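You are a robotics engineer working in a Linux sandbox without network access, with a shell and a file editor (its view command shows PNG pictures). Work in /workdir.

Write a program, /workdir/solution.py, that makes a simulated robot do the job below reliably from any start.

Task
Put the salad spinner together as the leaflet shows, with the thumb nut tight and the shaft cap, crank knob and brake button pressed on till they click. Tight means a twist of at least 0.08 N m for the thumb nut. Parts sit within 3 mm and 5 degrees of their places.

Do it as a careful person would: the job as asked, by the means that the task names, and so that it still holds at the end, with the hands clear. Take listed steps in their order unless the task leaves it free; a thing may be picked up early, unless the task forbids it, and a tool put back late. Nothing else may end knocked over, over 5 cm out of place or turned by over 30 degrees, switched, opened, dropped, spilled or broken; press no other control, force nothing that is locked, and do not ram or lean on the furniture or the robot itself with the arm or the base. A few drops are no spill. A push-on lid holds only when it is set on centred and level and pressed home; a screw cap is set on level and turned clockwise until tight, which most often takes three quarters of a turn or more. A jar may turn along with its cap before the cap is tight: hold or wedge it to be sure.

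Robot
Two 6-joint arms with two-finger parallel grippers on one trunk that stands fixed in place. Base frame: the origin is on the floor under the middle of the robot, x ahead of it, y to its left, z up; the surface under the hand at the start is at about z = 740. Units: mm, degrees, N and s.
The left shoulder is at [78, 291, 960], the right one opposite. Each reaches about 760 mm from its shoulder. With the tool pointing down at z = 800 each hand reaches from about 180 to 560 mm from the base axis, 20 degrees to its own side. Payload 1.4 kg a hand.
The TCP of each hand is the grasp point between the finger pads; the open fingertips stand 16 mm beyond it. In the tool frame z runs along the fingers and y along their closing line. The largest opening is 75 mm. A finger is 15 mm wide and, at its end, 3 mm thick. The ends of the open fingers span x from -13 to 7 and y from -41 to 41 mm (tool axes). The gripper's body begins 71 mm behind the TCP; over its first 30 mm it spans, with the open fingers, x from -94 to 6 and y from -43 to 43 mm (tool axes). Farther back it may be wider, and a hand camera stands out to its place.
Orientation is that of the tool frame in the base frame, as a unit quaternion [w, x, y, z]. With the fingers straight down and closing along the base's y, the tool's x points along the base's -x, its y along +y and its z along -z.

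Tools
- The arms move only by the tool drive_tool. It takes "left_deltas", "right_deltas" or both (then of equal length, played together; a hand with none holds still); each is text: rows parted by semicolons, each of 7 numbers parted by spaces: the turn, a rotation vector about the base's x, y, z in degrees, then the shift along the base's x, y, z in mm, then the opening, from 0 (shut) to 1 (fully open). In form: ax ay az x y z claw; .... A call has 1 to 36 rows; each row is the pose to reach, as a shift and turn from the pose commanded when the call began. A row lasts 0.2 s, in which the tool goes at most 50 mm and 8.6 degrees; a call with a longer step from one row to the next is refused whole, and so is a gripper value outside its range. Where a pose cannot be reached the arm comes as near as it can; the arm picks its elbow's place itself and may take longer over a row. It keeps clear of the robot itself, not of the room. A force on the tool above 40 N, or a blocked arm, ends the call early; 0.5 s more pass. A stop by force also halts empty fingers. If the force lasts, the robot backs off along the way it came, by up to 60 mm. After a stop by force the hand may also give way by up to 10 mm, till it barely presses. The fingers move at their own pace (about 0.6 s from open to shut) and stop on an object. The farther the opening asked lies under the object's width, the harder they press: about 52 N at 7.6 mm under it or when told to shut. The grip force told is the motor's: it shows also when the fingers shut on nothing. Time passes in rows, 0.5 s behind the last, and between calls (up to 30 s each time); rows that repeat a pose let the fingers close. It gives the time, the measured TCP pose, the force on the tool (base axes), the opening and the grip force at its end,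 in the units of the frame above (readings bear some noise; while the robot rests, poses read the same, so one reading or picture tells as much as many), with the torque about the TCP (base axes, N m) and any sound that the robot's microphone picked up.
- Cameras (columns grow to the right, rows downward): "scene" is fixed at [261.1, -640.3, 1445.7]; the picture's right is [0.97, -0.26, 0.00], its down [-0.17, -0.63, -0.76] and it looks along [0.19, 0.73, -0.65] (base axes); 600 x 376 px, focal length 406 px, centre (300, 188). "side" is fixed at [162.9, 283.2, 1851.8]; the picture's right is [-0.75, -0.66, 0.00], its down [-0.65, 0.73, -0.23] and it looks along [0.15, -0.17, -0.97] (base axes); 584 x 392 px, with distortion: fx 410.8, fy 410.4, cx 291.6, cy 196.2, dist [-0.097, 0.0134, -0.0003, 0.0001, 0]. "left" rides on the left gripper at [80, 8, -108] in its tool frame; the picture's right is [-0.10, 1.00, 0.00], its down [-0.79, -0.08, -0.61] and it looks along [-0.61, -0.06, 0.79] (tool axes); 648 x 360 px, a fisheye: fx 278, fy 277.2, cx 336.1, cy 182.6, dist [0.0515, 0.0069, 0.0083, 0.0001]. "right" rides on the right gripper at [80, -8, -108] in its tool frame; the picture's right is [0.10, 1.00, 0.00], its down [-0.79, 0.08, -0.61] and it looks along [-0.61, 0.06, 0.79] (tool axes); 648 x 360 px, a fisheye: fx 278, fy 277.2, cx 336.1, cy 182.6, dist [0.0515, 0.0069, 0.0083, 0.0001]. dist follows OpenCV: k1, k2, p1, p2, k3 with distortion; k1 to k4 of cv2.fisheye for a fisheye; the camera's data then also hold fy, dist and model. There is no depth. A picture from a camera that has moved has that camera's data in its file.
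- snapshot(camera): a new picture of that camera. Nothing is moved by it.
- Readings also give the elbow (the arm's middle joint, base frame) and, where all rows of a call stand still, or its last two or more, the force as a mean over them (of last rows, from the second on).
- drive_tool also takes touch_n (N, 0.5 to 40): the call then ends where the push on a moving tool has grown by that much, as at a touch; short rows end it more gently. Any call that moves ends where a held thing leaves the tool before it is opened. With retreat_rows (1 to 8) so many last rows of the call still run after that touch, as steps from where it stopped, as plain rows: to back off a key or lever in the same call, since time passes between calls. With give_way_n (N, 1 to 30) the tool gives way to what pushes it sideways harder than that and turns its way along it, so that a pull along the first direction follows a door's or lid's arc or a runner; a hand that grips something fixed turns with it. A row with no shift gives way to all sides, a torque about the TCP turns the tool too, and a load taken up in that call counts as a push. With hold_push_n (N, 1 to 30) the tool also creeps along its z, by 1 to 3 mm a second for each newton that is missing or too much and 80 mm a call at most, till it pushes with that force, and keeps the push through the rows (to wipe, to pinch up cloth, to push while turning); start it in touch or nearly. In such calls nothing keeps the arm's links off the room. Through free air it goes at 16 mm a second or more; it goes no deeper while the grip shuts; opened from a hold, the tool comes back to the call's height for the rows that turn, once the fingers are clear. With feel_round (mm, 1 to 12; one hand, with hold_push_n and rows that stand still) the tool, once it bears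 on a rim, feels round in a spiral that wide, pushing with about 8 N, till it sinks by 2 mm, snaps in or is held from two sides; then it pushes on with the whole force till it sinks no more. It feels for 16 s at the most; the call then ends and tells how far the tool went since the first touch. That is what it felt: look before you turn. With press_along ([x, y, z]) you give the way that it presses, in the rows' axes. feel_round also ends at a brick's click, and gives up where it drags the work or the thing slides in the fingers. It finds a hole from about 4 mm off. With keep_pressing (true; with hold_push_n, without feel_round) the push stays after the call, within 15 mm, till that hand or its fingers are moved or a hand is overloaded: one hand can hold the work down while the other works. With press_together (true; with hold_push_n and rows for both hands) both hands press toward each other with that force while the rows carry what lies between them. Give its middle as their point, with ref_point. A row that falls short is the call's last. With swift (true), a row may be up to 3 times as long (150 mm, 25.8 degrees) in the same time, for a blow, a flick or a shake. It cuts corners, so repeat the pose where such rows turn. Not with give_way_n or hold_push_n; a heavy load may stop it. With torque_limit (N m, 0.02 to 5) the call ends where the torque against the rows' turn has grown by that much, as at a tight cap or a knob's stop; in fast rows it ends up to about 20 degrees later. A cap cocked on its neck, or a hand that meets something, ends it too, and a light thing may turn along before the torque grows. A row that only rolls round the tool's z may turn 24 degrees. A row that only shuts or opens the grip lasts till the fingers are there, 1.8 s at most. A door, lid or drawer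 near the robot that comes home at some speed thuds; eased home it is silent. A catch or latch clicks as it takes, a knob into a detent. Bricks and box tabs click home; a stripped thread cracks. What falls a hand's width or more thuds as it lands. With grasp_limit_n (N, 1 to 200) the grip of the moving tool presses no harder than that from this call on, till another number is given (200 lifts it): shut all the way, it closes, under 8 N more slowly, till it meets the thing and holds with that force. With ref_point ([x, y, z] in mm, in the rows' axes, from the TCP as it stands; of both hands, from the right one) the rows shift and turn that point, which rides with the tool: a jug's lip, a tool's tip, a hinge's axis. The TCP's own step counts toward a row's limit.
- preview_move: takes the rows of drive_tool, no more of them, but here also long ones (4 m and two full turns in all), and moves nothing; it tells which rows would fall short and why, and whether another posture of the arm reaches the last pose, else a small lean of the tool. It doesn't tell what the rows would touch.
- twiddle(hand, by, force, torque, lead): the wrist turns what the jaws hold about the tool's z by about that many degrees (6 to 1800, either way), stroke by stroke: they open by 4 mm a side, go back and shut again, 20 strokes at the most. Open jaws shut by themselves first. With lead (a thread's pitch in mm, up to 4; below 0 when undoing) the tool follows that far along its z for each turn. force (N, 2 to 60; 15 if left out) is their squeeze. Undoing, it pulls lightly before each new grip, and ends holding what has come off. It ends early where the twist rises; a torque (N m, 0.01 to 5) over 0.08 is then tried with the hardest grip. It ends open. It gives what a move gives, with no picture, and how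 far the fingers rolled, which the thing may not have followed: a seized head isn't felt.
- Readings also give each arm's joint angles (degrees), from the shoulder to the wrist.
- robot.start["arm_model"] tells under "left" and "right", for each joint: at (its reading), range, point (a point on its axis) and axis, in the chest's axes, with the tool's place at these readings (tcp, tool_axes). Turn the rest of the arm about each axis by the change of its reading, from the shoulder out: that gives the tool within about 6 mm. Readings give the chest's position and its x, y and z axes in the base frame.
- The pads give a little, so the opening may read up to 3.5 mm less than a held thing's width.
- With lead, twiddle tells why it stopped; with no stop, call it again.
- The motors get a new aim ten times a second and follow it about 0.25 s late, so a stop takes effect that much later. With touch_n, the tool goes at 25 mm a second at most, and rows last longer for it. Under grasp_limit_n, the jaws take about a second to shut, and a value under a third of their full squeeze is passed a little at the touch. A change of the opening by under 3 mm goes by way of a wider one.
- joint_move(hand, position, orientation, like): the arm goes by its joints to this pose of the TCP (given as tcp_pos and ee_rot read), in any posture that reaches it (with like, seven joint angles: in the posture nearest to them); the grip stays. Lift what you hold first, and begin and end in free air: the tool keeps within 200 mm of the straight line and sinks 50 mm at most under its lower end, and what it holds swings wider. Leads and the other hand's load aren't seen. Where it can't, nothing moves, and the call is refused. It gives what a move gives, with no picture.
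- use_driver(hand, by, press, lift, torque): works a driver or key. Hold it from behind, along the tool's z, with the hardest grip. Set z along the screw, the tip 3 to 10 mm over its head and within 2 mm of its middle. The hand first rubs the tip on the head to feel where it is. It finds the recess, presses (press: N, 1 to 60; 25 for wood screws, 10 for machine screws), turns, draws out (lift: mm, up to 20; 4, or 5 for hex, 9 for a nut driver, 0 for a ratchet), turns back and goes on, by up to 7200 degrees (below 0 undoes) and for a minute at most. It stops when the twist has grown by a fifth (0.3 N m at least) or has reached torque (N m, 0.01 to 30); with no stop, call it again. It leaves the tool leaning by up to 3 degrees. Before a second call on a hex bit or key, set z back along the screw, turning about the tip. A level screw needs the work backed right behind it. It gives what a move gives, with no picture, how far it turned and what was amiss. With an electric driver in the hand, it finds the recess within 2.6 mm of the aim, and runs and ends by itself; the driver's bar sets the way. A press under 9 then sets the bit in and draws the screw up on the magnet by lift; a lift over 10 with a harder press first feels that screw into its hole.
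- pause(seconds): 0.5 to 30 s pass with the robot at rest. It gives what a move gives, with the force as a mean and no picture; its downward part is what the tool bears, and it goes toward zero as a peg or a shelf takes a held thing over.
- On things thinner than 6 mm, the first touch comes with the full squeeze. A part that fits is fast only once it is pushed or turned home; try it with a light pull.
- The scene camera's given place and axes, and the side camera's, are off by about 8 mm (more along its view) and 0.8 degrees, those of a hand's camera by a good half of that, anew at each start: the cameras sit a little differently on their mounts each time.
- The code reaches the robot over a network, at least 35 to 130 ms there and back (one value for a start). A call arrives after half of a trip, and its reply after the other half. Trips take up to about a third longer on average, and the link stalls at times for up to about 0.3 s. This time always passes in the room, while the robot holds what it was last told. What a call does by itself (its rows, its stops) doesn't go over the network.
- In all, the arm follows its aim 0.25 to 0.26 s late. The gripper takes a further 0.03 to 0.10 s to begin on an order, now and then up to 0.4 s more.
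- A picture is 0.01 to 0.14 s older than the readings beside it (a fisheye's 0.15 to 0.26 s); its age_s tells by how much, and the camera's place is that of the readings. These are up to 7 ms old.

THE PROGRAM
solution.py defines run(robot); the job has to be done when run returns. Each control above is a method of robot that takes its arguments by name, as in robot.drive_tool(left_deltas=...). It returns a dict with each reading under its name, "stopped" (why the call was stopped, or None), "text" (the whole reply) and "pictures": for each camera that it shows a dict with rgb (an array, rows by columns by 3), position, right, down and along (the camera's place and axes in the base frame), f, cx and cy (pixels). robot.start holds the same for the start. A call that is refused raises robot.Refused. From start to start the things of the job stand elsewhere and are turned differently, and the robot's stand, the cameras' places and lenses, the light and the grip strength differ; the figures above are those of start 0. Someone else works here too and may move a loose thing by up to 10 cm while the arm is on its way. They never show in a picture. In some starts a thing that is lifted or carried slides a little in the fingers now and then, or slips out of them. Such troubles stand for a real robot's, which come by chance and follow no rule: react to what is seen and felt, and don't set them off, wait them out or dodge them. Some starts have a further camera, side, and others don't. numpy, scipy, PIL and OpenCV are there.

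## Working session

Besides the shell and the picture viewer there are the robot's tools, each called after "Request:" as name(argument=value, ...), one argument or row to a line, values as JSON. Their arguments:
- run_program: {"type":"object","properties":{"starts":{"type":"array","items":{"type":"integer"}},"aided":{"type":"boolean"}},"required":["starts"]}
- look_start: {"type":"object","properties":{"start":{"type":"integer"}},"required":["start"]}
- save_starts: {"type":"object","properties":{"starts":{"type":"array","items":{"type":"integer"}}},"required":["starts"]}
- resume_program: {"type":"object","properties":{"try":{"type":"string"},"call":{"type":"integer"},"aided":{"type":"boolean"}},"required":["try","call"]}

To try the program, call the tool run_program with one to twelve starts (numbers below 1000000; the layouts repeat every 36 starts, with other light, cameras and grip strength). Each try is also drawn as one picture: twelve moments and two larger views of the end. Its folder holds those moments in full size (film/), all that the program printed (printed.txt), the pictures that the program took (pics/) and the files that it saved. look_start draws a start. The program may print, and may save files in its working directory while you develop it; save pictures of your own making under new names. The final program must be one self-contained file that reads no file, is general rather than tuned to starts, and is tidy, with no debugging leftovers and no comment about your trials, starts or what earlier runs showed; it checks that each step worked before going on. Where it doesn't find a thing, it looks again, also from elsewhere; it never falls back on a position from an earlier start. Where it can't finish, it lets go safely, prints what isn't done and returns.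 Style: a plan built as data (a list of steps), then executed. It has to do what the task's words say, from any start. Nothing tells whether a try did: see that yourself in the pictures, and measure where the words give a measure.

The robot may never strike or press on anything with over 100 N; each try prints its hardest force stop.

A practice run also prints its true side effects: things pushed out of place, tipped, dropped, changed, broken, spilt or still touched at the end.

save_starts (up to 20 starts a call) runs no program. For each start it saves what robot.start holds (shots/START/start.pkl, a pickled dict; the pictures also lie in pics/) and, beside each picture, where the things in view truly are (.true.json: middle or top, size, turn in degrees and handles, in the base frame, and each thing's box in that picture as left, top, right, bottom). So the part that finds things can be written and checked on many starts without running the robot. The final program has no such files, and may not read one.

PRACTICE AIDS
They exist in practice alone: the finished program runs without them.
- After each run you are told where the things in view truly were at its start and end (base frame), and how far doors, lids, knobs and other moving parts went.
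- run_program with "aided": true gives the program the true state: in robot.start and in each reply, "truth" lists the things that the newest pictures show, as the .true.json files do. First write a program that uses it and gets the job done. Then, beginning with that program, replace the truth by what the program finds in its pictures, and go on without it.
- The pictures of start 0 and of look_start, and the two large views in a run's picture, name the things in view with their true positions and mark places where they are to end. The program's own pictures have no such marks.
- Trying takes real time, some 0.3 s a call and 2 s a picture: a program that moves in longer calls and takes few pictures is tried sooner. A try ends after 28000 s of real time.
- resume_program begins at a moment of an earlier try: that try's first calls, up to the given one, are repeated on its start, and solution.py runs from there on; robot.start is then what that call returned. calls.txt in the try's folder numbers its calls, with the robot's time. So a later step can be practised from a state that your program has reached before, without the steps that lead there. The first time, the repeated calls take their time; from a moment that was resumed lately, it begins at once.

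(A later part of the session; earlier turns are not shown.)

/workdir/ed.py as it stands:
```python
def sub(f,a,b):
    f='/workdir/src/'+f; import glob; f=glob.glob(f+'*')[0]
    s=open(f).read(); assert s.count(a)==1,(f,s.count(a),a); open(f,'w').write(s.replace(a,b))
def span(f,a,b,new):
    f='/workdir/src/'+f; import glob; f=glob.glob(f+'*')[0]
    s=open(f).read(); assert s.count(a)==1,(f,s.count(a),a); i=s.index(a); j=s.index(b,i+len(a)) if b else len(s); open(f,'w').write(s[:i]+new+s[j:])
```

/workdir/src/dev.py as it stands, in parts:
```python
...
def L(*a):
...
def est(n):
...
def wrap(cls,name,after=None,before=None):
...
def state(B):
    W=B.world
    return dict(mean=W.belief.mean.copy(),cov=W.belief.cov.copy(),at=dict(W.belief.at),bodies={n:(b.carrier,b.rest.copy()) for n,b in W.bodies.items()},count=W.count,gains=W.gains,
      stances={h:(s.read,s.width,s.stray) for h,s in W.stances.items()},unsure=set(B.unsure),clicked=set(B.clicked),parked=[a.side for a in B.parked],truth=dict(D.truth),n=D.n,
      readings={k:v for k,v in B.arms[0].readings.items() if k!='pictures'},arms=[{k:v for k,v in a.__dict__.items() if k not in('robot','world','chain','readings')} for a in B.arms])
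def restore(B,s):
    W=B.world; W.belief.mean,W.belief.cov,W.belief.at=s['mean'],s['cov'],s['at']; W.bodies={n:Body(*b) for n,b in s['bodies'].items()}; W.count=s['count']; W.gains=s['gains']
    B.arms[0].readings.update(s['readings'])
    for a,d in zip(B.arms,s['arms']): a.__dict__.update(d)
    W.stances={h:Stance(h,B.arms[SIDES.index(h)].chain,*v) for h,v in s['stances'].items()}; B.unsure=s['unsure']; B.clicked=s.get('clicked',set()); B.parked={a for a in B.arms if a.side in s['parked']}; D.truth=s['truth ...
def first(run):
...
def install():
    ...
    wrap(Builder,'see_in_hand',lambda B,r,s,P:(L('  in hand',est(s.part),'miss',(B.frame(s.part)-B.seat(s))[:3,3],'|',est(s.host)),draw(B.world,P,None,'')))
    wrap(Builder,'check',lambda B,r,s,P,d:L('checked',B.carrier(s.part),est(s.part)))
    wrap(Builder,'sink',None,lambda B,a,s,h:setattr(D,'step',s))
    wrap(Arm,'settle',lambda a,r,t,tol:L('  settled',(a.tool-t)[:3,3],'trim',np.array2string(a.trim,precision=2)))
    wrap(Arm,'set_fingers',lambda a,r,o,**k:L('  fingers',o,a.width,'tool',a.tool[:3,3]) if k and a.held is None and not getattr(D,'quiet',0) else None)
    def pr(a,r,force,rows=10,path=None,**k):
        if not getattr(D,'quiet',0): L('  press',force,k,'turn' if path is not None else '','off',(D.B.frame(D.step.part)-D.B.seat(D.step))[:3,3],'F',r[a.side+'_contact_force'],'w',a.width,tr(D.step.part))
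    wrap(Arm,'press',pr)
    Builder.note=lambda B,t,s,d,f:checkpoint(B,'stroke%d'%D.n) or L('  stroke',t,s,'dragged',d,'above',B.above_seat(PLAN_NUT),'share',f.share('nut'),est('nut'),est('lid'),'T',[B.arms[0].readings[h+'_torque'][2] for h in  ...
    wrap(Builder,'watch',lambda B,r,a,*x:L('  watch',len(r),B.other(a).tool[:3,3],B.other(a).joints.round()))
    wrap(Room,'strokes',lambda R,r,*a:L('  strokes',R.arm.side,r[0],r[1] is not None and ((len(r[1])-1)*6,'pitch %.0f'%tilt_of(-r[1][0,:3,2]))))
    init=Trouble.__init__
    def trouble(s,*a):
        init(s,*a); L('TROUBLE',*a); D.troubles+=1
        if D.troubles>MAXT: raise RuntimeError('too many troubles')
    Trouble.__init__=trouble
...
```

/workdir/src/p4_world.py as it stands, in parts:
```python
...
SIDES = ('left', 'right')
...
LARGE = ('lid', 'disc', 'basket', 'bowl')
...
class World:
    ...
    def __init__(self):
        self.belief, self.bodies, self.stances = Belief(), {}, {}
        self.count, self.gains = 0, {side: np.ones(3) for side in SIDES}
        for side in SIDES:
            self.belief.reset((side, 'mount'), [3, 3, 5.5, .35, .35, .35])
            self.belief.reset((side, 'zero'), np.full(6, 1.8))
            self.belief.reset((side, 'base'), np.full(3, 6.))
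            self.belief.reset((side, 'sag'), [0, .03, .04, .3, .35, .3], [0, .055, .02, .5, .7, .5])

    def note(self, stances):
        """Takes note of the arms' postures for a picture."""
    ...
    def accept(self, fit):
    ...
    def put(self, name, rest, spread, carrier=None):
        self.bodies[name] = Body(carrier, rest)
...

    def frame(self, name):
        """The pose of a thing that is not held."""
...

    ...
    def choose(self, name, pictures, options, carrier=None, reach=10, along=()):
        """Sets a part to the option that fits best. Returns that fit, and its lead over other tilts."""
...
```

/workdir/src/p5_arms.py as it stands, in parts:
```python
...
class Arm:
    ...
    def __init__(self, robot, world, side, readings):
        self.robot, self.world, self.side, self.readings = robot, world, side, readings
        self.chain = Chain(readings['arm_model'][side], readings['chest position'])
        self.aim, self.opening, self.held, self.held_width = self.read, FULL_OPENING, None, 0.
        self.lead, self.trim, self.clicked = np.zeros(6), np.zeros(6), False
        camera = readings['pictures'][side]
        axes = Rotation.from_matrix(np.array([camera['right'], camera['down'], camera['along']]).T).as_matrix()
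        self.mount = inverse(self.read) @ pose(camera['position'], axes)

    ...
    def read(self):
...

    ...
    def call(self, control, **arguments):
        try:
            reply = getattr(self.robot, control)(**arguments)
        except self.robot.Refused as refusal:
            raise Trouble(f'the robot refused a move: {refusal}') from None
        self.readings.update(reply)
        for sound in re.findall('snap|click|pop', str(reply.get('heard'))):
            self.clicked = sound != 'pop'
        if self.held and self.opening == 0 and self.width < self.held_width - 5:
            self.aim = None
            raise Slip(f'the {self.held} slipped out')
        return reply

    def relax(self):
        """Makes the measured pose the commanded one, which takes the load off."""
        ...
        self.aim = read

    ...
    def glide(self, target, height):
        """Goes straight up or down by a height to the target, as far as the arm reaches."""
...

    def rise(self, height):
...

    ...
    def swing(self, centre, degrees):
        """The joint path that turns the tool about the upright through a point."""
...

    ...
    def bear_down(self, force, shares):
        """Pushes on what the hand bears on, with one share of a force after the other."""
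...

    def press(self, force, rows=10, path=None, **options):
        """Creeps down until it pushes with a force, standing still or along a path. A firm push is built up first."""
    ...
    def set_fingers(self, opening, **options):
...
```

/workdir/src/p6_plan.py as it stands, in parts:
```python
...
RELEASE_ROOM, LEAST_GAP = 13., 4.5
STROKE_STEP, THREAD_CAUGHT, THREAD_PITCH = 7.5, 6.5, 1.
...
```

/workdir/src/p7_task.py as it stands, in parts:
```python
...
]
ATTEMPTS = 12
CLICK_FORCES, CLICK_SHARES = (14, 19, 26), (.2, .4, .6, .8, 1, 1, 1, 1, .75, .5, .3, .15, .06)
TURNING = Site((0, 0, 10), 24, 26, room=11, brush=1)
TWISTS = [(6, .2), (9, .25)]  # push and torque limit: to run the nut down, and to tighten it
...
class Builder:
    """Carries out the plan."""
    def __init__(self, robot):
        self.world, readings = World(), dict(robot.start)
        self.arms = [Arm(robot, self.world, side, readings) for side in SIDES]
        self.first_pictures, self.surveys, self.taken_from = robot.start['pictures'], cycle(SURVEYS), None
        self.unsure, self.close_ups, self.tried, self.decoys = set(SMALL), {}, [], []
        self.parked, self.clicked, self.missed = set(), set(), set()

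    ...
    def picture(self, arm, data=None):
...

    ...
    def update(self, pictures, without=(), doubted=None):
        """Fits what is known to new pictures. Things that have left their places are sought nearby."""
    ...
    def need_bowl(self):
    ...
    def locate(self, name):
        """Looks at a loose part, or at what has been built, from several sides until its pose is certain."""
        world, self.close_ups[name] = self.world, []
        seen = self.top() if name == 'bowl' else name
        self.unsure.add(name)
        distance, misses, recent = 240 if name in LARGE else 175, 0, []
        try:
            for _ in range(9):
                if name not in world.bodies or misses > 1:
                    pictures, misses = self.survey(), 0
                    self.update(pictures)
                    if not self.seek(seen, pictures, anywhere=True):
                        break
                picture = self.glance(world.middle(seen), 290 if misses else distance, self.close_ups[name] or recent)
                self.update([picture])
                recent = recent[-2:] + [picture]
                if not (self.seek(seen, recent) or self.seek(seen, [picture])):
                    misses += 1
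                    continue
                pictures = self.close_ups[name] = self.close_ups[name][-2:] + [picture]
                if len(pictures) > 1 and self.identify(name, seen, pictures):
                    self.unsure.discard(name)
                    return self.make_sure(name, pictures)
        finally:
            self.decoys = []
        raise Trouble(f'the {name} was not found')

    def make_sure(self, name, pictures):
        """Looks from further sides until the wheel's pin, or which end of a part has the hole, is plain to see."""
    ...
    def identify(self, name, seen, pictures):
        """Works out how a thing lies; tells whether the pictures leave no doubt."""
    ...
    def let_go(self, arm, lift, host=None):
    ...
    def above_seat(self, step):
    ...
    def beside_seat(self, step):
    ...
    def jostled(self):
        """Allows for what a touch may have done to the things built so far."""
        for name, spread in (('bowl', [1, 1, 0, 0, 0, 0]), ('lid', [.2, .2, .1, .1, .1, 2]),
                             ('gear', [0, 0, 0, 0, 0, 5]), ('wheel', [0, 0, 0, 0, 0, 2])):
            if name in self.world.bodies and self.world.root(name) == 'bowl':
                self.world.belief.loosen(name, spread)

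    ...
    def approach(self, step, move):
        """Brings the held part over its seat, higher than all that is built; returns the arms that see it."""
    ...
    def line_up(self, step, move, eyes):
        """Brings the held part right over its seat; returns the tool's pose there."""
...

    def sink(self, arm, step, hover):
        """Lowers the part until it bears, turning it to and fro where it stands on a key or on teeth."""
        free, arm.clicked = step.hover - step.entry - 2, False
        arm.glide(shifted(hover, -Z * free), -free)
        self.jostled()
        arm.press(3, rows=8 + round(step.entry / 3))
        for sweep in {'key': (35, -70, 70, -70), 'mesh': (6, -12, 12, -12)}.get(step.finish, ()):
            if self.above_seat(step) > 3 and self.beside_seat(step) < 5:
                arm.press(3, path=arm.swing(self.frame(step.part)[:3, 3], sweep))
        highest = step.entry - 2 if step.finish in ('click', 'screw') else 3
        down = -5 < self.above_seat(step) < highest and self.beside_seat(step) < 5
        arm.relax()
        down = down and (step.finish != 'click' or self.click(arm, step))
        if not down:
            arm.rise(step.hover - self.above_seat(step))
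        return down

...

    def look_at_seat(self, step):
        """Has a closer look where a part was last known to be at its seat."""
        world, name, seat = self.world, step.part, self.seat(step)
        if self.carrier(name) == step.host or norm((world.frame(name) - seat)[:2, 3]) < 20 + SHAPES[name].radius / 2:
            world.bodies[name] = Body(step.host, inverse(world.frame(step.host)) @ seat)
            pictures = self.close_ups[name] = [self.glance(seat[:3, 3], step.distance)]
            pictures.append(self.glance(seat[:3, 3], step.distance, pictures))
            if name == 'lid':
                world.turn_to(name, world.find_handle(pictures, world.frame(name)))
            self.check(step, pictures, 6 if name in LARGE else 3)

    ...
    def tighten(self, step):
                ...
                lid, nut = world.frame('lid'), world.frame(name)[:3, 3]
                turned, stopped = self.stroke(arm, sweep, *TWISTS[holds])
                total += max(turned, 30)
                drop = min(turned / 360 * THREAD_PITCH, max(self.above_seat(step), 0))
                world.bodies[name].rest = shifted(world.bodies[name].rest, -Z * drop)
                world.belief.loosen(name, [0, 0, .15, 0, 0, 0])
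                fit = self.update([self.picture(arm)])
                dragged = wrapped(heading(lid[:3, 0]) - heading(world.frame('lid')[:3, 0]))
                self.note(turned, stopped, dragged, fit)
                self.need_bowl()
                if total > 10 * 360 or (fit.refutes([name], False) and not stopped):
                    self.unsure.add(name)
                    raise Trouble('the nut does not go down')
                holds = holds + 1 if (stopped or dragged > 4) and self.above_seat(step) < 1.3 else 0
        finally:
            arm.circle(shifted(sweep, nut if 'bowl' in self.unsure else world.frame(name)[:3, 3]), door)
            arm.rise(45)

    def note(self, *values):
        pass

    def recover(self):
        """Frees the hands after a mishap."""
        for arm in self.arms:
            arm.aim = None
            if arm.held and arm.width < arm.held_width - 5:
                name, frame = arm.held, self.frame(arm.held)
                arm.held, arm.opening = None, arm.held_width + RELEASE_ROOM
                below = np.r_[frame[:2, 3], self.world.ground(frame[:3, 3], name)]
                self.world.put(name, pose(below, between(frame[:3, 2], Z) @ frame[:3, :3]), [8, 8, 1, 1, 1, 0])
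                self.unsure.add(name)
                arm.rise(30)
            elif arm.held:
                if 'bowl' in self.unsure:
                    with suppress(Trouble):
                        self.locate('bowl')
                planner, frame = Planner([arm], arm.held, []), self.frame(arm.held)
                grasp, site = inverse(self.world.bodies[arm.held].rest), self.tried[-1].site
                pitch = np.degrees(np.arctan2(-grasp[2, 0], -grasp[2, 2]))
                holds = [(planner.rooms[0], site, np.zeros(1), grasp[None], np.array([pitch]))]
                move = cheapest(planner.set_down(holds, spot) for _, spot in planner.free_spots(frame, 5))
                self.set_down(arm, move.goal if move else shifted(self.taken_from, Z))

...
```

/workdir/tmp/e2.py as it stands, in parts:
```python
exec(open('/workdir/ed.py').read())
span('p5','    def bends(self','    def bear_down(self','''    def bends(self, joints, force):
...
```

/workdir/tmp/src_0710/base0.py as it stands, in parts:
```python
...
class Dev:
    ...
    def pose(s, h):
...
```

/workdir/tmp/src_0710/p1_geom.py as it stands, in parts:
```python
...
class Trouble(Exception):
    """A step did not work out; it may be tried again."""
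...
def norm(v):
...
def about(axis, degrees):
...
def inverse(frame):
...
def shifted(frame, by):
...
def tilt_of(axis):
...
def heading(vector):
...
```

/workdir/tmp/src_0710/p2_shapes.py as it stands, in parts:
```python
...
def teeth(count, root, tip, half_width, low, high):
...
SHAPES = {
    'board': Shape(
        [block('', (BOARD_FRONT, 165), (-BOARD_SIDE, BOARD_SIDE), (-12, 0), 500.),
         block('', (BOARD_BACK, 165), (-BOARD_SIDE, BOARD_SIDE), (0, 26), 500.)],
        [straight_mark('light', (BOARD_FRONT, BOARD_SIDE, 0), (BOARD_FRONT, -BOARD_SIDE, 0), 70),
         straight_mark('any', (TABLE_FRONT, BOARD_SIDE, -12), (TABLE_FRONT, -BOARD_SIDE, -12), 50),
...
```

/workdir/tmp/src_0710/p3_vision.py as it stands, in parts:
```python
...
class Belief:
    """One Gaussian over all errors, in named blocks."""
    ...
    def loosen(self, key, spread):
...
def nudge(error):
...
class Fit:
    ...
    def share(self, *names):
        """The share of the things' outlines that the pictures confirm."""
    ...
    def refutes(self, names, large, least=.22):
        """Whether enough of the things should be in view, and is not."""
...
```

```bash
cd /workdir; sed -n 296,330p src/p7_task.py; cat src/p6_plan.py
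```

```text
            raise Trouble(f'the {step.part} has to be taken another way')
        return move

    def take(self, name, move):
        world, arm, site = self.world, move.arm, move.site
        self.tried.append(move)
        planned = world.frame(name)
        skin, spot = carry(planned, SKIN[name]), carry(planned, site.point)
        lift = skin[norm((skin - spot)[:, :2]) < 45, 2].max() + 14 - spot[2]
        self.travel(arm, shifted(planned @ move.grasp, Z * lift), site.width + site.room)
        world.belief.loosen(name, [1, 1, .2, 0, 0, 0])
        picture = self.picture(arm)
        share = self.update([picture], doubted=name).share(name)
        if name not in self.unsure and name in SMALL:
            self.tell_ends(name, self.close_ups.get(name, []) + [picture], 2.5)
        if {name, 'bowl'} & self.unsure:
            self.tried.pop()
        if share < .35 or name in self.unsure or norm(turn_of(world.frame(name)[:3, :3] @ planned[:3, :3].T)) > 20:
            self.unsure.add(name)
            raise Trouble(f'the {name} does not lie as it seemed')
        self.need_bowl()
        target = world.frame(name) @ move.grasp
        arm.settle(shifted(target, Z * lift), 1.2)
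        arm.glide(target, -lift)
        if norm((arm.tool - target)[:3, 3]) > 5:
            arm.rise(lift)
            raise Trouble(f'the hand does not get to the {name}')
        arm.set_fingers(0, grasp_limit_n=site.force)
        self.unsure.add(name)
        if not -4.5 < arm.width - site.width < 3:
            arm.set_fingers(site.width + site.room)
            arm.rise(lift)
            raise Trouble(f'the fingers missed the {name}')
        self.taken_from = world.frame(name)
        rest = inverse(arm.tool) @ self.taken_from
# ---------------------------------------------------------------- planning

PITCHES = np.array([-28, -20, -10, 0, 8, 16, 24, 31, 37, 42, 47, 51.])
FINGER_SKIN = {way: np.r_[shape.corners, shape.solids[0].edges[::2, 0], shape.solids[1].edges[:, 0]]
               for way, shape in FINGERS.items()}
PALM_SKIN = np.concatenate([solid.skin() for solid in PALM.solids])
HAND_BALLS = np.array([[0, 30, -15, 25], [0, -30, -15, 25], [-25, 40, -55, 40], [-25, -40, -55, 40],
                       [-44, 0, -100, 55], [40, 0, -115, 15], [86, 0, -116, 28]], float)
TRUNK = np.array([145., 0, 960])  # its front and its top
LINK_RADIUS = 45.
EYE = np.array([80., 0, -108])
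RELEASE_ROOM, LEAST_GAP = 13., 4.5
STROKE_STEP, THREAD_CAUGHT, THREAD_PITCH = 7.5, 6.5, 1.
ONE_WAY = ('lid', 'wheel')


@dataclass(frozen=True)
class Site:
    """Where a part is gripped: a point, the width there, the squeeze, and the ways to close on it.

    Tip is where the point lies between the fingers, room how much wider they open, and brush how much
    nearer than usual they may come to other things.
    """
    point: tuple
    width: float
    force: float
    ways: tuple = tuple(range(0, 360, 15))
    cost: float = 0
    tip: tuple = (1.5, 0, 11.5)
    room: float = 20
    brush: float = 0

    def grasps(self, ways, pitches):
        return pose(self.point, tool_axes(ways, pitches)) @ pose(np.negative(self.tip))


ACROSS = (90, 270)
SITES = {
    'basket': [Site((0, 0, 42), 20, 40)], 'disc': [Site((0, 0, 18), 12, 40)],
    'lid': [Site((*HANDLE, 20), 16, 50, ACROSS), Site((HANDLE[0], 20, 21), 16, 50, ACROSS, 4),
            Site((HANDLE[0], -20, 21), 16, 50, ACROSS, 4), Site((*STUD, 20), 8, 50, ACROSS, 14),
            Site((*STUD, 20), 8, 50, tuple(range(0, 360, 30)), 30)],
    'wheel': [Site((0, 0, 18), 18, 35)], 'gear': [Site((0, 0, 7.5), 28.5, 20)], 'cap': [Site((0, 0, 8), 20, 40)],
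    'nut': [Site((0, 0, 8.5), 24, 25)], 'button': [Site((0, 0, 7.5), 26, 40)],
    'knob': [Site((0, 0, 20), 18, 40), Site((0, 0, 27), 18, 45, cost=6, brush=1.5)]}
# With the very fingertips, to get a small part out of a tight place.
PINCHES = {name: [replace(SITES[name][0], point=(0, 0, height), cost=14, tip=(ahead, 0, 12), room=13, brush=4)
                  for ahead in (-2.5, 3)]
           for name, height in (('gear', 7.5), ('cap', 10), ('nut', 10.5), ('button', 8.5), ('knob', 22))}


@dataclass
class Move:
    """One way to take a part somewhere: grasp is the tool's pose on the part."""
    cost: float
    arm: Arm
    site: Site
    grasp: np.ndarray
    goal: np.ndarray


def balls(arm, joints):
    """Balls along the links and round the hand: centres and radii."""
    points, _, tool = arm.chain.links(joints + arm.world.belief[arm.side, 'zero'])
    base = arm.world.belief[arm.side, 'base']
    centres = [points[..., i:i + 1, :] * (1 - part) + points[..., i + 1:i + 2, :] * part
               for i, parts in ((1, (.5, .75, 1)), (2, (.25, .5, .75, 1)), (3, (1,))) for part in parts]
    return (np.concatenate(centres + [carry(tool, HAND_BALLS[:, :3])], -2) + base,
            np.r_[[LINK_RADIUS] * len(centres), HAND_BALLS[:, 3]])


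def trunk_gaps(arm, joints):
    """The gaps between the trunk and the forearm, the wrist and the hand, as the robot reckons them."""
    points, _, tool = arm.chain.links(joints)
    links = np.stack([.25 * points[..., 2, :] + .75 * points[..., 3, :], points[..., 3, :], points[..., 4, :]], -2)
    gaps = (np.concatenate([links, carry(tool, PALM.corners)], -2) - TRUNK)[..., ::2].max(-1)
    return gaps - np.r_[[LINK_RADIUS] * 3, np.zeros(len(PALM.corners))]


def strain(arm, joints):
    """How awkward postures are; infinite where they cannot be taken."""
    margin, (_, _, elbow, wrist, swing, roll) = arm.chain.margin(joints), np.moveaxis(joints, -1, 0)
    gap = trunk_gaps(arm, joints).min(-1)
    cost = (8 * ramp(-margin, -12, -2) ** 2 + ((swing - 90) / 45) ** 2 + (roll / 80) ** 2
            + 3 * ramp(-elbow, -50, -25) + 6 * ramp(elbow - np.minimum(wrist, 0), 135, 155) + 8 * ramp(-gap, -28, 0))
    folded = (elbow - np.minimum(wrist, 0) > 158) | (gap < 0)
    return np.where((margin > 2) & ~folded, cost, np.inf)


class Room:
    """What one arm has to keep clear of; ahead are postures that the other arm is going to take."""

    def __init__(self, arm, other=None, without=(), ahead=()):
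        self.arm, world, self.other = arm, arm.world, None
        self.frames = {name: world.frame(name) for name, body in world.bodies.items()
                       if body.carrier not in SIDES and name not in without}
        if other:
            centres, radii = balls(other, np.array([other.joints, *ahead]))
            self.other = centres.reshape(-1, 3), np.tile(radii, len(centres))
            if other.held:
                self.frames[other.held] = other.tool @ world.bodies[other.held].rest

    def gaps(self, points):
        flat = points.reshape(-1, 3)
        gaps = flat[:, 2] - 900 if not self.frames else np.full(len(flat), 90.)
        for name, frame in self.frames.items():
            near = np.flatnonzero(norm(flat - frame[:3, 3]) < SHAPES[name].extent + (1e3 if name == 'board' else 110))
            local = (flat[near] - frame[:3, 3]) @ frame[:3, :3]
            gaps[near] = np.minimum.reduce([gaps[near]] + [piece.gap(local) for piece in BULK[name]])
        return gaps.reshape(points.shape[:-1])

    def other_gaps(self, points):
        if self.other is None:
            return np.full(points.shape[:-1], 1e3)
        return (norm(points[..., None, :] - self.other[0]) - self.other[1]).min(-1)

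    def clearances(self, tools, joints, opening, load=np.zeros((0, 3)), brush=0):
        """For each pose, the gaps round the hand, its load and the links; fingertips count 4 mm thinner."""
        hand = np.concatenate([skin + Y * way * opening / 2 for way, skin in FINGER_SKIN.items()] + [PALM_SKIN])
        centres, radii = balls(self.arm, joints)
        links = radii == LINK_RADIUS
        leeway = 4 * (hand[:, 2] > 8) + brush * (hand[:, 2] > -20)
        return np.concatenate([self.gaps(carry(tools, hand)) + leeway, self.gaps(carry(tools, load)),
                               self.gaps(centres[..., links, :]) - LINK_RADIUS,
                               self.other_gaps(centres) - radii - 20, trunk_gaps(self.arm, joints) + 25], -1)

    def crowding(self, tools, opening, lifts, brush, least=LEAST_GAP):
        """A cost for standing close to things, at poses and above them; infinite where the hand would touch."""
        cost = np.zeros(len(tools))
        for lift in lifts:
            live = np.flatnonzero(np.isfinite(cost))
            if len(live):
                raised = shifted(tools[live], Z * lift)
                joints = self.arm.joints_for(raised, rough=True)
                gaps = self.clearances(raised, joints, opening, brush=brush)
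                cost[live] += np.where((gaps.min(1) > least) & (self.arm.chain.margin(joints) > 1),
                                       (np.maximum(least + 9 - gaps, 0) ** 2).sum(1) / 400, np.inf)
        return cost

    def climb(self, tool, level):
        """Joint angles from a pose up to a level, drawn in where the arm would not reach straight up."""
        inward = -unit((tool[:3, 3] - self.arm.chain.base) * [1, 1, 0])
        changes = grid(range(0, 100, 8), range(0, 25, 6))
        changes = changes[np.argsort(changes @ [1, 2.5])]
        path = [self.arm.joints_for(tool)]
        for lift in np.linspace(0, level - tool[2, 3], max(0, math.ceil((level - tool[2, 3]) / 28)) + 1)[1:]:
            options = pose(tool[:3, 3] + Z * lift + np.outer(changes[:, 0], inward),
                           about(np.cross(Z, inward), changes[:, 1]) @ tool[:3, :3])
            joints = self.arm.joints_for(options)
            reached = self.arm.chain.margin(joints) > 1
            if reached.any():
                path.append(joints[reached.argmax()])
        return path

    def route(self, goal, opening, load=np.zeros((0, 3))):
        """A joint path to a pose: up, across and down, as low as leaves room."""
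        start, routes = self.arm.tool, []
        for level in range(int(min(start[2, 3], goal[2, 3])), 1060, 30):
            path = self.climb(start, level) + self.climb(goal, level)[::-1]
            joints = np.concatenate([np.linspace(a, b, 2 + int(abs(b - a).max() / 1.5)) for a, b in zip(path, path[1:])])
            tools = self.arm.tool_at(joints)
            gaps = self.clearances(tools, joints, opening, load).min(1)
            gone = np.r_[0, np.cumsum(norm(np.diff(carry(tools, HAND_BALLS[:, :3]), axis=0)).max(1))]
            wanted = np.minimum.reduce([np.full(len(gaps), 25.)] + [
                gap - 2 + .3 * np.maximum(way - 25, 0) for gap, way in ((gaps[0], gone), (gaps[-1], gone[-1] - gone))])
            if (gaps >= wanted).all():
                return path[1:]
            routes.append(((gaps - np.minimum(wanted, 10)).min(), path[1:]))
        spare, path = max(routes, key=lambda route: route[0])
        if spare < -3:
            raise Trouble(f'no free way for the {self.arm.side} arm')
        return path

    def view(self, point, distance, elevation, earlier, along=0 * Z):
        """The cost and the pose of the best look at a point, from another side than the earlier eyes."""
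        ways, pitches, rolls, lengths, aside = grid(
            range(-90, 91, 15), range(-10, 51, 10), (0, -80, 80) if elevation > 60 else [0],
            distance + np.array([0, 40, 90]), (-.8, -.4, 0, .4, .8)).T
        lines = unit(Z - .4 * X + np.outer(aside, Y)) * lengths[:, None]
        tools = pose(point, tool_axes(ways + self.arm.outward(point), pitches) @ about(Z, rolls)) @ pose(-EYE - lines)
        joints, eyes = self.arm.joints_for(tools, rough=True), carry(tools, [EYE])[:, 0]
        cost = (strain(self.arm, joints) + ((90 - tilt_of(unit(eyes - point)) - elevation) / 13) ** 2
                + (lengths - distance) / 20 + 3 * aside ** 2 - 12 * abs(unit(eyes - point) @ (along * [1, 1, 0])))
        for eye in earlier:
            cost += 10 * ramp(unit(eyes - point) @ unit(eye - point), .55, 1)
        centres, radii = balls(self.arm, joints)
        cost[(self.other_gaps(centres) - radii).min(1) < 45] = np.inf
        best = np.argsort(cost)[:90]
        lines = point + unit(eyes[best] - point)[:, None] * np.arange(30, 170, 7.)[:, None]
        hidden = np.minimum(self.gaps(lines), self.other_gaps(lines) + 10).min(1)
        cost = cost[best] + self.crowding(tools[best], FULL_OPENING, [0], 0, 20) + 12 * ramp(-hidden, -10, 0)
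        return cost.min(), tools[best[cost.argmin()]]

    def strokes(self, frame, site):
        """The best sweep of the hand round a part, clockwise: its cost and its grasps."""
        ways, sweeps = np.arange(135, -136, -STROKE_STEP) + self.arm.outward(frame[:3, 3]), [(np.inf, None)]
        for pitch in PITCHES[PITCHES >= 0]:
            tools = shifted(site.grasps(ways, pitch), frame[:3, 3])
            cost = strain(self.arm, self.arm.joints_for(tools, rough=True))
            able = np.flatnonzero(np.isfinite(cost))
            cost[able] += self.crowding(tools[able], site.width + site.room, (0, THREAD_CAUGHT), site.brush)
            for first, last in combinations(range(len(ways)), 2):
                if 30 <= (last - first) * STROKE_STEP <= 195:
                    sweeps.append((cost[first:last + 1].mean() + pitch / 15 + 2e3 / (last - first) / STROKE_STEP,
                                   tools[first:last + 1]))
        cost, tools = min(sweeps, key=lambda sweep: sweep[0])
        return cost, None if tools is None else shifted(tools, -frame[:3, 3])

    def grasps(self, name, frame, site, flips):
        """The grasps on a part at a pose that this arm can take: costs, grasps and their pitches."""
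        ways, pitches = grid(site.ways, np.arange(-180, 180, 7.5) if flips else PITCHES).T
        grasps = site.grasps(ways, pitches)
        tools = frame @ grasps
        slant = tilt_of(-tools[:, :3, 2])
        cost = strain(self.arm, self.arm.joints_for(tools, rough=True)) + (tools[:, 2, 1] / .15) ** 2
        able = np.flatnonzero(np.isfinite(cost) & (slant < 53) & (abs(tools[:, 2, 1]) < .45))
        self.frames[name] = frame
        cost = cost[able] + self.crowding(tools[able], site.width + site.room, (0, 14, 34), site.brush)
        del self.frames[name]
        order = np.argsort(cost)[:np.isfinite(cost).sum()]
        if name not in ONE_WAY:
            order = order[np.unique(pitches[able][order], return_index=True)[1]]
        return cost[order], grasps[able][order], pitches[able][order]

    def best(self, site, cost, grasps, goals, lifts, least=LEAST_GAP):
        """The cheapest of the pairs of a grasp and a goal that leaves room for the hand."""
        tools = goals @ grasps
        cost = cost + strain(self.arm, self.arm.joints_for(tools, rough=True))
        order = np.argsort(cost)[:np.isfinite(cost).sum()]
        for some in np.array_split(order[:600], max(1, len(order[:600]) // 60)):
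            total = cost[some] + self.crowding(tools[some], site.width + RELEASE_ROOM, lifts, site.brush, least)
            if np.isfinite(total).any():
                pick = some[total.argmin()]
                return Move(total.min(), self.arm, site, grasps[pick], goals[pick])
        return None


def cheapest(moves):
    return min((move for move in moves if move), key=lambda move: move.cost, default=None)


class Planner:
    """Chooses the arm, the grasp and, where one move will not do, a place to set the part down."""

    def __init__(self, arms, name, tried):
        self.name, self.tried, self.world = name, tried, arms[0].world
        self.rooms = [Room(arm, without=[name]) for arm in arms]

    def holds(self, frame, flips=False):
        for room, site in product(self.rooms, SITES[self.name] + (PINCHES[self.name] if flips else [])):
            cost, grasps, pitches = room.grasps(self.name, frame, site, flips)
            for move in self.tried:
                if move.arm is room.arm and move.site == site:
                    cost = cost + 2 + 16 * ramp((grasps[:, :3, :3] * move.grasp[:3, :3]).sum((1, 2)), 2.55, 2.95)
            if len(cost):
                yield room, site, cost + site.cost, grasps, pitches

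    def direct(self, frame, goals, costs, lift):
        moves = []
        for room, site, cost, grasps, pitches in self.holds(frame):
            cost = cost + ((pitches - 8) / 22) ** 2
            one, other = grid(range(len(cost)), range(len(goals))).astype(int).T
            moves.append(room.best(site, cost[one] + costs[other], grasps[one], goals[other], (0, lift)))
        return cheapest(moves)

    def free_spots(self, frame, count):
        """Well spread places on the board with room for the part and a hand."""
        room, radius = self.rooms[0], SHAPES[self.name].radius
        low, high = np.array([BOARD_FRONT, -BOARD_SIDE]) + radius + 22, np.array([BOARD_BACK, BOARD_SIDE]) - radius - 22
        spots = carry(room.frames['board'], grid(*(np.arange(a, b, 15) for a, b in zip(low, high)), [0]))
        space = np.min([norm((spots - other[:3, 3])[:, :2]) - SHAPES[name].radius
                        for name, other in room.frames.items() if name != 'board'], axis=0) - radius
        stretch = norm(spots[:, :2] - [[[60, 300]], [[60, -300]]])
        cost = np.where(space > 15, 6 * ramp(-space, -70, -15) + norm(spots - frame[:3, 3]) / 250
                        + (abs(stretch - 420) / 80).min(0) + ramp(stretch.max(0), 500, 650), np.inf)
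        chosen = []
        while len(chosen) < count and np.isfinite(cost.min()):
            chosen.append((cost.min(), spots[cost.argmin()]))
            cost[norm(spots - chosen[-1][1]) < 65] = np.inf
        return chosen

    def set_down(self, holds, spot):
        """The best move to a spot: the part comes to stand there, or else to lie on its side."""
        moves, shape = [], SHAPES[self.name]
        steady = {'knob': 14, 'wheel': 12}.get(self.name, 33 if self.name in TUMBLING else 5)
        for room, site, cost, grasps, pitches in holds:
            one, pitch, way = grid(range(len(cost)), PITCHES, range(-105, 106, 15)).T
            one = one.astype(int)
            tilt = abs(wrapped(pitch - pitches[one]))
            price = cost[one] + ((pitch - 8) / 25) ** 2 + np.where(
                tilt <= steady, 6 * (tilt / steady) ** 2, 40 + ((tilt - 90) / 7) ** 2)
            keep = (tilt <= steady) | ((abs(tilt - 90) < 19) & (self.name in TUMBLING))
            axes = tool_axes(way[keep] + room.arm.outward(spot), pitch[keep]) @ np.swapaxes(
                grasps[one[keep], :3, :3], 1, 2)
            places = spot - axes[:, :, 2] * [1, 1, 0] * shape.height / 2
            places[:, 2] -= (axes[:, 2] @ SKIN[self.name].T).min(1) - 1.5
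            moves.append(room.best(site, price[keep], grasps[one[keep]], pose(places, axes), (0, 30)))
        return cheapest(moves)

    def by_way_of(self, frame, goals, costs, lift):
        """The best first move, where the part has to be set down and taken anew."""
        holds, moves = list(self.holds(frame, self.name in TUMBLING)), []
        for cost, spot in self.free_spots(frame, 7):
            move = self.set_down(holds, spot)
            if move:
                axes = move.goal[:3, :3]
                onward = None
                if tilt_of(axes[:, 2]) < 45:
                    onward = self.direct(pose(spot, between(axes[:, 2], Z) @ axes), goals, costs, lift)
                move.cost += cost + (onward.cost if onward else 40)
                moves.append(move)
        return cheapest(moves)
```

```bash
cd /workdir; grep -n "checkpoint knob" -A75 runs/037*/log.txt | cut -c1-230 | grep -v "settled\|reply \['pict" | head -90
```

```text
454:[687 2229s] == checkpoint knob call 687
455-[687 2229s]   pin 0 habit 0 lead 0.00 wheel E[646.6  11.4 862.6] y140 t0.4 T[654, 16, 863] y140 t0
456-[690 2234s]   update ['r'] lid:0.80/110 basket:0.08/17 board:0.80/26 wheel:0.66/75 gear:0.60/19 cap:0.30/21 nut:0.72/47 f:0.75/31 f:0.75/31
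457-[690 2234s]   pin 1 habit 0 lead 0.19 wheel E[646.6  11.6 862.7] y140 t0.4 T[654, 16, 863] y140 t0
458-[694 2244s]   update ['r'] lid:0.76/60 wheel:0.79/81 gear:0.73/29 cap:0.65/40 nut:0.56/47 f:0.82/31 f:0.83/31
459-[694 2244s]   pin 2 habit 0 lead 11.23 wheel E[646.9  10.9 862.7] y140 t0.4 T[654, 16, 863] y140 t0
460-[697 2250s]   update ['r'] lid:0.67/41 disc:0.15/28 basket:0.73/51 board:0.58/30 wheel:0.74/116 gear:0.71/27 cap:0.66/26 nut:0.71/47 f:0.84/31 f:0.83/31
461-[700 2257s]   update ['r'] board:0.78/18 f:0.86/31 f:0.85/31
462-[700 2258s]   choose knob 0.76 lead 0.48
463-[700 2258s]   hole knob 2 2.40 axis [-0.    0.01  1.  ]
464-[700 2258s] located knob E[ 438.3 -359.2  768.5] y0 t0.3 T[447, -354, 768] y172 t0
465-[700 2259s] move knob right last cost 12.38 site (0, 0, 27) pick [-25.  28. 128.  -1.  41. -58.] pitch 51 goal [628.  27. 862.] [ 33.  58.  49.  21. 104.  16.] pitch 51 tilt 0 yaw -33
466-[704 2269s]   update ['r'] lid:0.55/11 disc:0.40/31 basket:0.61/79 board:0.59/92 knob:0.73/38 f:0.78/31 f:0.80/31
467-[704 2270s]   hole knob 3 2.40 axis [-0.  0.  1.]
469-[707 2276s]   fingers 0 16.60 tool [ 432.8 -362.4  786.4]
470-[708 2277s] took knob E[ 439.7 -357.3  800.8] y-0 t0.5 T[448, -354, 800] y171 t1 w 16.60
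471-[712 2291s]   watch 2 [578.  210.3 947.2] [ 9. 26. 92. 12. 89. -2.]
472-[714 2294s]   update ['r', 'l'] lid:0.78/275 board:0.74/10 wheel:0.68/158 gear:0.67/46 cap:0.83/82 nut:0.74/92 basket:0.24/8 f:0.77/31 f:0.83/31
473-[714 2294s]   pin 2 habit 2.50 lead 16.22 wheel E[647.5  10.6 862.7] y140 t0.4 T[654, 16, 863] y140 t0
474-[714 2294s]   in hand knob E[623.8  25.3 916.5] y-33 t0.4 T[630, 30, 916] y139 t1 miss [-4.6 -1.6 38.8] | wheel E[647.5  10.6 862.7] y140 t0.4 T[654, 16, 863] y140 t0
476-[720 2307s]   update ['r', 'l'] lid:0.81/266 board:0.74/10 wheel:0.67/156 gear:0.65/45 cap:0.80/82 nut:0.76/65 basket:0.16/8 f:0.77/31 f:0.83/31
477-[720 2307s]   pin 2 habit 2.50 lead 11.48 wheel E[647.6  10.7 862.7] y140 t0.4 T[654, 16, 863] y140 t0
478-[720 2307s]   in hand knob E[629.2  26.3 899.1] y-33 t0.3 T[635, 31, 899] y139 t1 miss [ 0.6 -0.5 21.3] | wheel E[647.6  10.7 862.7] y140 t0.4 T[654, 16, 863] y140 t0
480-[723 2320s]   press 3 {}  off [3.8 2.7 0.2] F [2.2, 3.0, 2.6] w 16.50 T[638, 35, 878] y139 t0
481-[725 2332s]   reply ['heard: snap']
482-[725 2332s]   press 14 {'ff': 1}  off [ 4.2  0.7 -1.1] F [-6.0, -3.9, -0.5] w 16.50 T[637, 35, 877] y139 t1
483-[729 2341s]   update ['r', 'l'] lid:0.81/265 board:0.73/10 wheel:0.67/117 gear:0.51/45 cap:0.84/82 nut:0.65/70 f:0.73/31 f:0.73/31 basket:0.23/9 f:0.76/31 f:0.83/31
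484-[729 2341s]   choose knob 0.55 lead 0.37
485-[729 2342s] checked wheel knob E[629.8  30.8 877.1] y-32 t1.3 T[638, 34, 877] y135 t0
486-[741 2365s]   update ['l', 'r'] lid:0.80/274 board:0.83/18 wheel:0.67/143 gear:0.54/50 cap:0.82/67 nut:0.68/74 f:0.78/31 f:0.85/31 basket:0.50/9 f:0.72/30 f:0.70/31
487-[741 2365s]   choose knob 0.84 lead 0.84
488-[741 2366s] checked None knob E[633.4  29.6 876.7] y-32 t1.2 T[638, 34, 877] y135 t0
489-[741 2366s] move knob left last cost 9.56 site (0, 0, 27) pick [24. 55. 53. 25. 85. -8.] pitch 48 goal [629.  26. 862.] [24. 56. 51. 27. 84. -8.] pitch 47 tilt 0 yaw -33
490-[748 2380s]   update ['l'] lid:0.75/84 board:0.77/11 wheel:0.54/68 gear:0.47/28 cap:0.76/40 nut:0.63/26 knob:0.72/38 f:0.75/31 f:0.71/31
491-[748 2380s]   hole knob 3 0.61 axis [-0.02  0.01  1.  ]
493-[752 2387s]   fingers 0 16.80 tool [627.7  31.9 896.5]
494-[753 2390s] took knob E[623.6  32.3 895. ] y-32 t2.0 T[628, 37, 895] y136 t3 w 16.80
495-[756 2406s]   watch 2 [559.5 -95.2 964.2] [ 14.  33.  74.  29.  54. -31.]
496-[758 2410s]   search lid 2 [(0.2, array([778.,   4., 752.])), (0.16, array([595., 136., 752.]))]
497-[758 2410s]   update ['l', 'r'] board:0.84/61 f:0.60/20 f:0.67/31
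498-[758 2410s] TROUBLE the seat is not where it was
499-[763 2445s]   update ['r'] board:0.89/32 f:0.75/31 f:0.69/31
500-[763 2445s]   search lid 1 [(0.36, array([727., -74., 752.])), (0.21, array([778.,  76., 752.]))]
501-[765 2452s]   update ['r'] board:0.87/26 f:0.69/31 f:0.68/31
502-[765 2452s]   search lid 2 [(0.26, array([738., -98., 752.])), (0.19, array([780.,  76., 752.]))]
503-[765 2452s]   search lid 1 [(0.31, array([ 753., -116.,  752.])), (0.17, array([780.,  16., 752.]))]
504-[765 2452s]   search lid 2 [(0.26, array([739., -97., 752.])), (0.0, array([ 595., -274.,  752.]))]
505-[765 2453s]   choose bowl 0.00 lead 0.14
506-[767 2459s]   update ['r'] board:0.73/41 f:0.62/31 f:0.72/31
507-[767 2459s]   search lid 3 [(0.25, array([740., -99., 752.])), (0.14, array([779.,  15., 752.]))]
508-[767 2459s]   search lid 1 [(0.29, array([ 746., -159.,  752.])), (0.2, array([779., -45., 752.]))]
509-[769 2464s]   update ['r'] board:0.74/43 f:0.60/31 f:0.71/31
510-[769 2464s]   search lid 3 [(0.3, array([ 743., -156.,  752.])), (0.27, array([779., -42., 752.]))]
511-[769 2464s]   search lid 3 [(0.26, array([739., -97., 752.])), (0.0, array([ 595., -274.,  752.]))]
512-[769 2465s]   choose bowl 0.00 lead 0.13
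513-[771 2476s]   update ['r'] f:0.71/31 f:0.72/31
514-[771 2476s]   search lid 3 [(0.27, array([743., -75., 752.])), (0.21, array([ 740., -195.,  752.]))]
515-[771 2476s]   search lid 1 [(0.35, array([728., -75., 752.])), (0.09, array([776.,  33., 752.]))]
516-[771 2476s]   search lid 3 [(0.26, array([ 739., -100.,  752.])), (0.0, array([ 571., -232.,  752.]))]
517-[771 2477s]   choose bowl 0.00 lead 0.12
518-[773 2485s]   update ['r'] f:0.74/31 f:0.71/31
519-[773 2485s]   search lid 3 [(0.29, array([728., -75., 752.])), (0.2, array([773.,  75., 752.]))]
520-[773 2485s]   search lid 1 [(0.31, array([713., -57., 752.])), (0.19, array([764.,  75., 752.]))]
521-[773 2486s]   search lid 3 [(0.3, array([727., -76., 752.])), (0.0, array([ 571., -232.,  752.]))]
522-[773 2486s]   choose bowl 0.00 lead 0.13
523-[775 2498s]   update ['r'] board:0.67/7 f:0.72/31 f:0.74/31
524-[775 2498s]   search lid 3 [(0.28, array([725., -72., 752.])), (0.21, array([773.,  75., 752.]))]
525-[775 2498s]   search lid 1 [(0.3, array([ 746., -141.,  752.])), (0.15, array([779., -27., 752.]))]
526-[777 2505s]   update ['r'] f:0.70/31 f:0.73/31
527-[777 2506s]   search lid 3 [(0.26, array([733., -85., 752.])), (0.09, array([ 751., -202.,  752.]))]
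528-[777 2506s]   search lid 1 [(0.34, array([736., -94., 752.])), (0.0, array([ 601., -274.,  752.]))]
529-[777 2506s]   search lid 2 [(0.3, array([ 740., -131.,  752.])), (0.0, array([ 578., -251.,  752.]))]
```

```bash
cd /workdir; cp -r src tmp/src_0820; cat ed.py; cat mk.sh; grep -n "def refutes" -B22 -A12 src/p3_vision.py
```

```text
def sub(f,a,b):
    f='/workdir/src/'+f; import glob; f=glob.glob(f+'*')[0]
    s=open(f).read(); assert s.count(a)==1,(f,s.count(a),a); open(f,'w').write(s.replace(a,b))
def span(f,a,b,new):
    f='/workdir/src/'+f; import glob; f=glob.glob(f+'*')[0]
    s=open(f).read(); assert s.count(a)==1,(f,s.count(a),a); i=s.index(a); j=s.index(b,i+len(a)) if b else len(s); open(f,'w').write(s[:i]+new+s[j:])
#!/bin/bash
# ./mk.sh final | ./mk.sh "python lines"
cd /workdir
if [ "$1" = final ]; then cat src/p*.py > solution.py; else cat src/p*.py src/dev.py > solution.py; echo "$1" >> solution.py; fi
python3 -m py_compile solution.py && wc -l solution.py
243-    def misfit(self, name, points, targets, normals):
244-        """Each outline point's distance from its edge in pixels, and its slope by the thing's twist."""
245-        points = carry(self.frame(name)[0], points)
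246-        spots = self.project(points)
247-        slope = np.stack([((self.project(points + .05 * axis) - spots) * normals).sum(1) / .05
248-                          for axis in (X, Y, Z)], 1)
249-        return ((spots - targets) * normals).sum(1), np.c_[slope, np.cross(points, slope)]
250-
251-
252-@dataclass
253-class Fit:
254-    belief: Belief
255-    expected: dict = field(default_factory=dict)
256-    matched: dict = field(default_factory=dict)
257-
258-    def evidence(self, *names):
259-        return sum(self.expected.get(name, 0) for name in names)
260-
261-    def share(self, *names):
262-        """The share of the things' outlines that the pictures confirm."""
263-        return sum(self.matched.get(name, 0) for name in names) / (self.evidence(*names) + 3)
264-
265:    def refutes(self, names, large, least=.22):
266-        """Whether enough of the things should be in view, and is not."""
267-        return self.evidence(*names) > (35 if large else 14) and self.share(*names) < least
268-
269-
270-FAINT = {'any': .5, 'crease': .7, 'pale': .6, 'metal': .3, 'light': .7}
271-
272-
273-def fit_outlines(pictures, bodies, prior, names, reaches, start=None):
274-    """Moves the belief until the outlines of the named things lie on the pictures' edges."""
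275-    belief = prior.copy()
276-    belief.mean = belief.mean if start is None else start.copy()
277-    for reach in reaches:
```

```bash
cd /workdir; cat > tmp/e40.py <<'EOF'
exec(open('/workdir/ed.py').read())
sub('p4',"self.belief, self.bodies, self.stances = Belief(), {}, {}","self.belief, self.bodies, self.stances, self.clicked = Belief(), {}, {}, set()")
sub('p5',"self.lead, self.trim, self.clicked = np.zeros(6), np.zeros(6), False","self.lead, self.trim = np.zeros(6), np.zeros(6)")
sub('p5',"            self.clicked = sound != 'pop'\n","            (self.world.clicked.discard if sound == 'pop' else self.world.clicked.add)(self.held)\n")
sub('p7',"self.parked, self.clicked, self.missed = set(), set(), set()","self.parked, self.missed = set(), set()")
sub('p7',"ATTEMPTS = 12\n","ATTEMPTS = 12\nON_PIN = 7  # mm; a part that is down and no farther than this from its seat cannot stand beside its pin\n")
sub('p7',"('gear', [0, 0, 0, 0, 0, 5]), ('wheel', [0, 0, 0, 0, 0, 2])):","('gear', [0, 0, 0, 0, 0, 5]), ('wheel', [0, 0, 0, 0, 0, 5])):")
sub('p7',"        self.jostled()\n        world.belief.loosen('wheel', 5 * np.eye(6)[5])\n","        self.jostled()\n")
span('p7',"    def sink(self, arm, step, hover):","    def look_at_seat(",'''    def has_clicked(self, step):
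        return step.finish == 'click' and step.part in self.world.clicked

    def sink(self, arm, step, hover):
        """Lowers the part until it bears, turning it to and fro where it stands on a key or on teeth."""
        free = step.hover - step.entry - 2
        arm.glide(shifted(hover, -Z * free), -free)
        self.jostled()
        arm.press(3, rows=8 + round(step.entry / 3))
        for sweep in {'key': (35, -70, 70, -70), 'mesh': (6, -12, 12, -12)}.get(step.finish, ()):
            if self.above_seat(step) > 3 and self.beside_seat(step) < ON_PIN:
                arm.press(3, path=arm.swing(self.frame(step.part)[:3, 3], sweep))
        highest = step.entry - 2 if step.finish in ('click', 'screw') else 3
        down = -5 < self.above_seat(step) < highest and self.beside_seat(step) < ON_PIN
        arm.relax()
        if step.finish == 'click':
            down = self.has_clicked(step) or (down and self.click(arm, step))
        if not down:
            arm.rise(step.hover - self.above_seat(step))
        return down

    def click(self, arm, step):
        """Presses ever harder until the part has clicked."""
        for force in CLICK_FORCES:
            arm.bear_down(force, CLICK_SHARES)
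            if self.has_clicked(step) or self.beside_seat(step) > ON_PIN:
                break
        return self.has_clicked(step)

    def mount(self, step, move):
        arm, eyes = move.arm, self.approach(step, move)
        if not any(self.sink(arm, step, self.line_up(step, move, eyes)) for _ in range(3)):
            raise Trouble(f'the {step.part} does not go on')
        for _ in range(3):
            arm.set_fingers(arm.held_width + RELEASE_ROOM)
            if step.finish != 'click' or self.has_clicked(step):
                break
            arm.set_fingers(0)
            self.click(arm, step)
        self.let_go(arm, 45, step.host)
        self.check(step, [self.picture(eye) for eye in eyes], 1)

    def check(self, step, pictures, doubt):
        """Finds a part at its seat in pictures. If it sits as it should, it counts with its host from then on."""
        world, name, twist = self.world, step.part, SHAPES[step.part].twist
        self.update(pictures, [name])
        self.need_bowl()
        seat, before = inverse(world.frame(step.host)) @ self.seat(step), world.bodies[name]
        options = [(seat @ pose(Z * lift), [*[1.6 * doubt] * 5, twist], 0) for lift in (0, THREAD_CAUGHT, step.entry)]
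        fit = world.choose(name, pictures, options, step.host, reach=4 * doubt)[0]
        off = inverse(seat) @ world.bodies[name].rest @ nudge(fit.belief[name])
        if step.finish == 'click':
            seated = self.has_clicked(step) and not fit.refutes([name], False)
        else:
            seated = (fit.share(name) > .3 and norm(off[:2, 3]) < (2.5 if name in LARGE else ON_PIN)
                      and off[2, 3] < (THREAD_CAUGHT + 1.8 if step.finish == 'screw' else 2.2) and tilt_of(off[:3, 2]) < 4)
        if seated:
            world.accept(fit)
            world.put(name, seat @ pose(off[:3, 3] * Z * (step.finish == 'screw'), about(Z, heading(off[:3, 0]))),
                      [.5, .5, .5 if step.finish == 'screw' else .12, .2, .2, twist / 5], step.host)
            self.unsure.discard(name)
        elif doubt == 1:
            world.bodies[name] = before
        else:
            world.put(name, world.frame(step.host) @ seat @ off, [1, 1, 1, 2, 2, twist / 2])
            world.clicked.discard(name)
            if fit.share(name) > .45:
                self.unsure.discard(name)

''')
sub('p7',"""                if len(pictures) > 1 and self.identify(name, seen, pictures):
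                    self.unsure.discard(name)
                    return self.make_sure(name, pictures)
""","""                if len(pictures) > 1 and self.identify(name, seen, pictures):
                    self.unsure.discard(name)
                    return self.make_sure(name, pictures)
                misses += len(pictures) > 2
""")
sub('p7',"                self.note(turned, stopped, dragged, fit)\n","")
sub('p7',"    def note(self, *values):\n        pass\n\n","")
sub('p7',"""            if arm.held and arm.width < arm.held_width - 5:
                name, frame""","""            if arm.held and arm.held in self.world.clicked:
                self.let_go(arm, 45)
            elif arm.held and arm.width < arm.held_width - 5:
                name, frame""")
sub('dev',"clicked=set(B.clicked)","clicked=set(W.clicked)")
sub('dev',"B.clicked=s.get('clicked',set())","W.clicked=s.get('clicked',set())")
span('dev',"    Builder.note=lambda","    wrap(Builder,'watch'","""    wrap(Builder,'stroke',lambda B,r,*a:L('  stroke',*r,'above',B.above_seat(PLAN_NUT),est('nut'),est('lid'),'T',[B.arms[0].readings[h+'_torque'][2] for h in SIDES]))
""")
EOF
python3 tmp/e40.py; grep -n "clicked" src/p*.py src/dev.py dry.py offl.py | cut -c1-170; grep -h "heard" runs/0[123]*/log.txt | sed 's/.*reply//' | grep -o "heard: [^']*" | sort | uniq -c
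```

```text
src/p4_world.py:37:        self.belief, self.bodies, self.stances, self.clicked = Belief(), {}, {}, set()
src/p5_arms.py:68:            (self.world.clicked.discard if sound == 'pop' else self.world.clicked.add)(self.held)
src/p7_task.py:432:    def has_clicked(self, step):
src/p7_task.py:433:        return step.finish == 'click' and step.part in self.world.clicked
src/p7_task.py:448:            down = self.has_clicked(step) or (down and self.click(arm, step))
src/p7_task.py:454:        """Presses ever harder until the part has clicked."""
src/p7_task.py:457:            if self.has_clicked(step) or self.beside_seat(step) > ON_PIN:
src/p7_task.py:459:        return self.has_clicked(step)
src/p7_task.py:467:            if step.finish != 'click' or self.has_clicked(step):
src/p7_task.py:484:            seated = self.has_clicked(step) and not fit.refutes([name], False)
src/p7_task.py:497:            world.clicked.discard(name)
src/p7_task.py:571:            if arm.held and arm.held in self.world.clicked:
src/dev.py:50:      stances={h:(s.read,s.width,s.stray) for h,s in W.stances.items()},unsure=set(B.unsure),clicked=set(W.clicked),parked=[a.side for a in B.parked],truth=
src/dev.py:56:    W.stances={h:Stance(h,B.arms[SIDES.index(h)].chain,*v) for h,v in s['stances'].items()}; B.unsure=s['unsure']; W.clicked=s.get('clicked',set()); B.parke
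      3 heard: pop
     12 heard: snap
```

```bash
cd /workdir; ./mk.sh "MAXT=14; MAXREAL=4000"
```

```text
2352 solution.py
```

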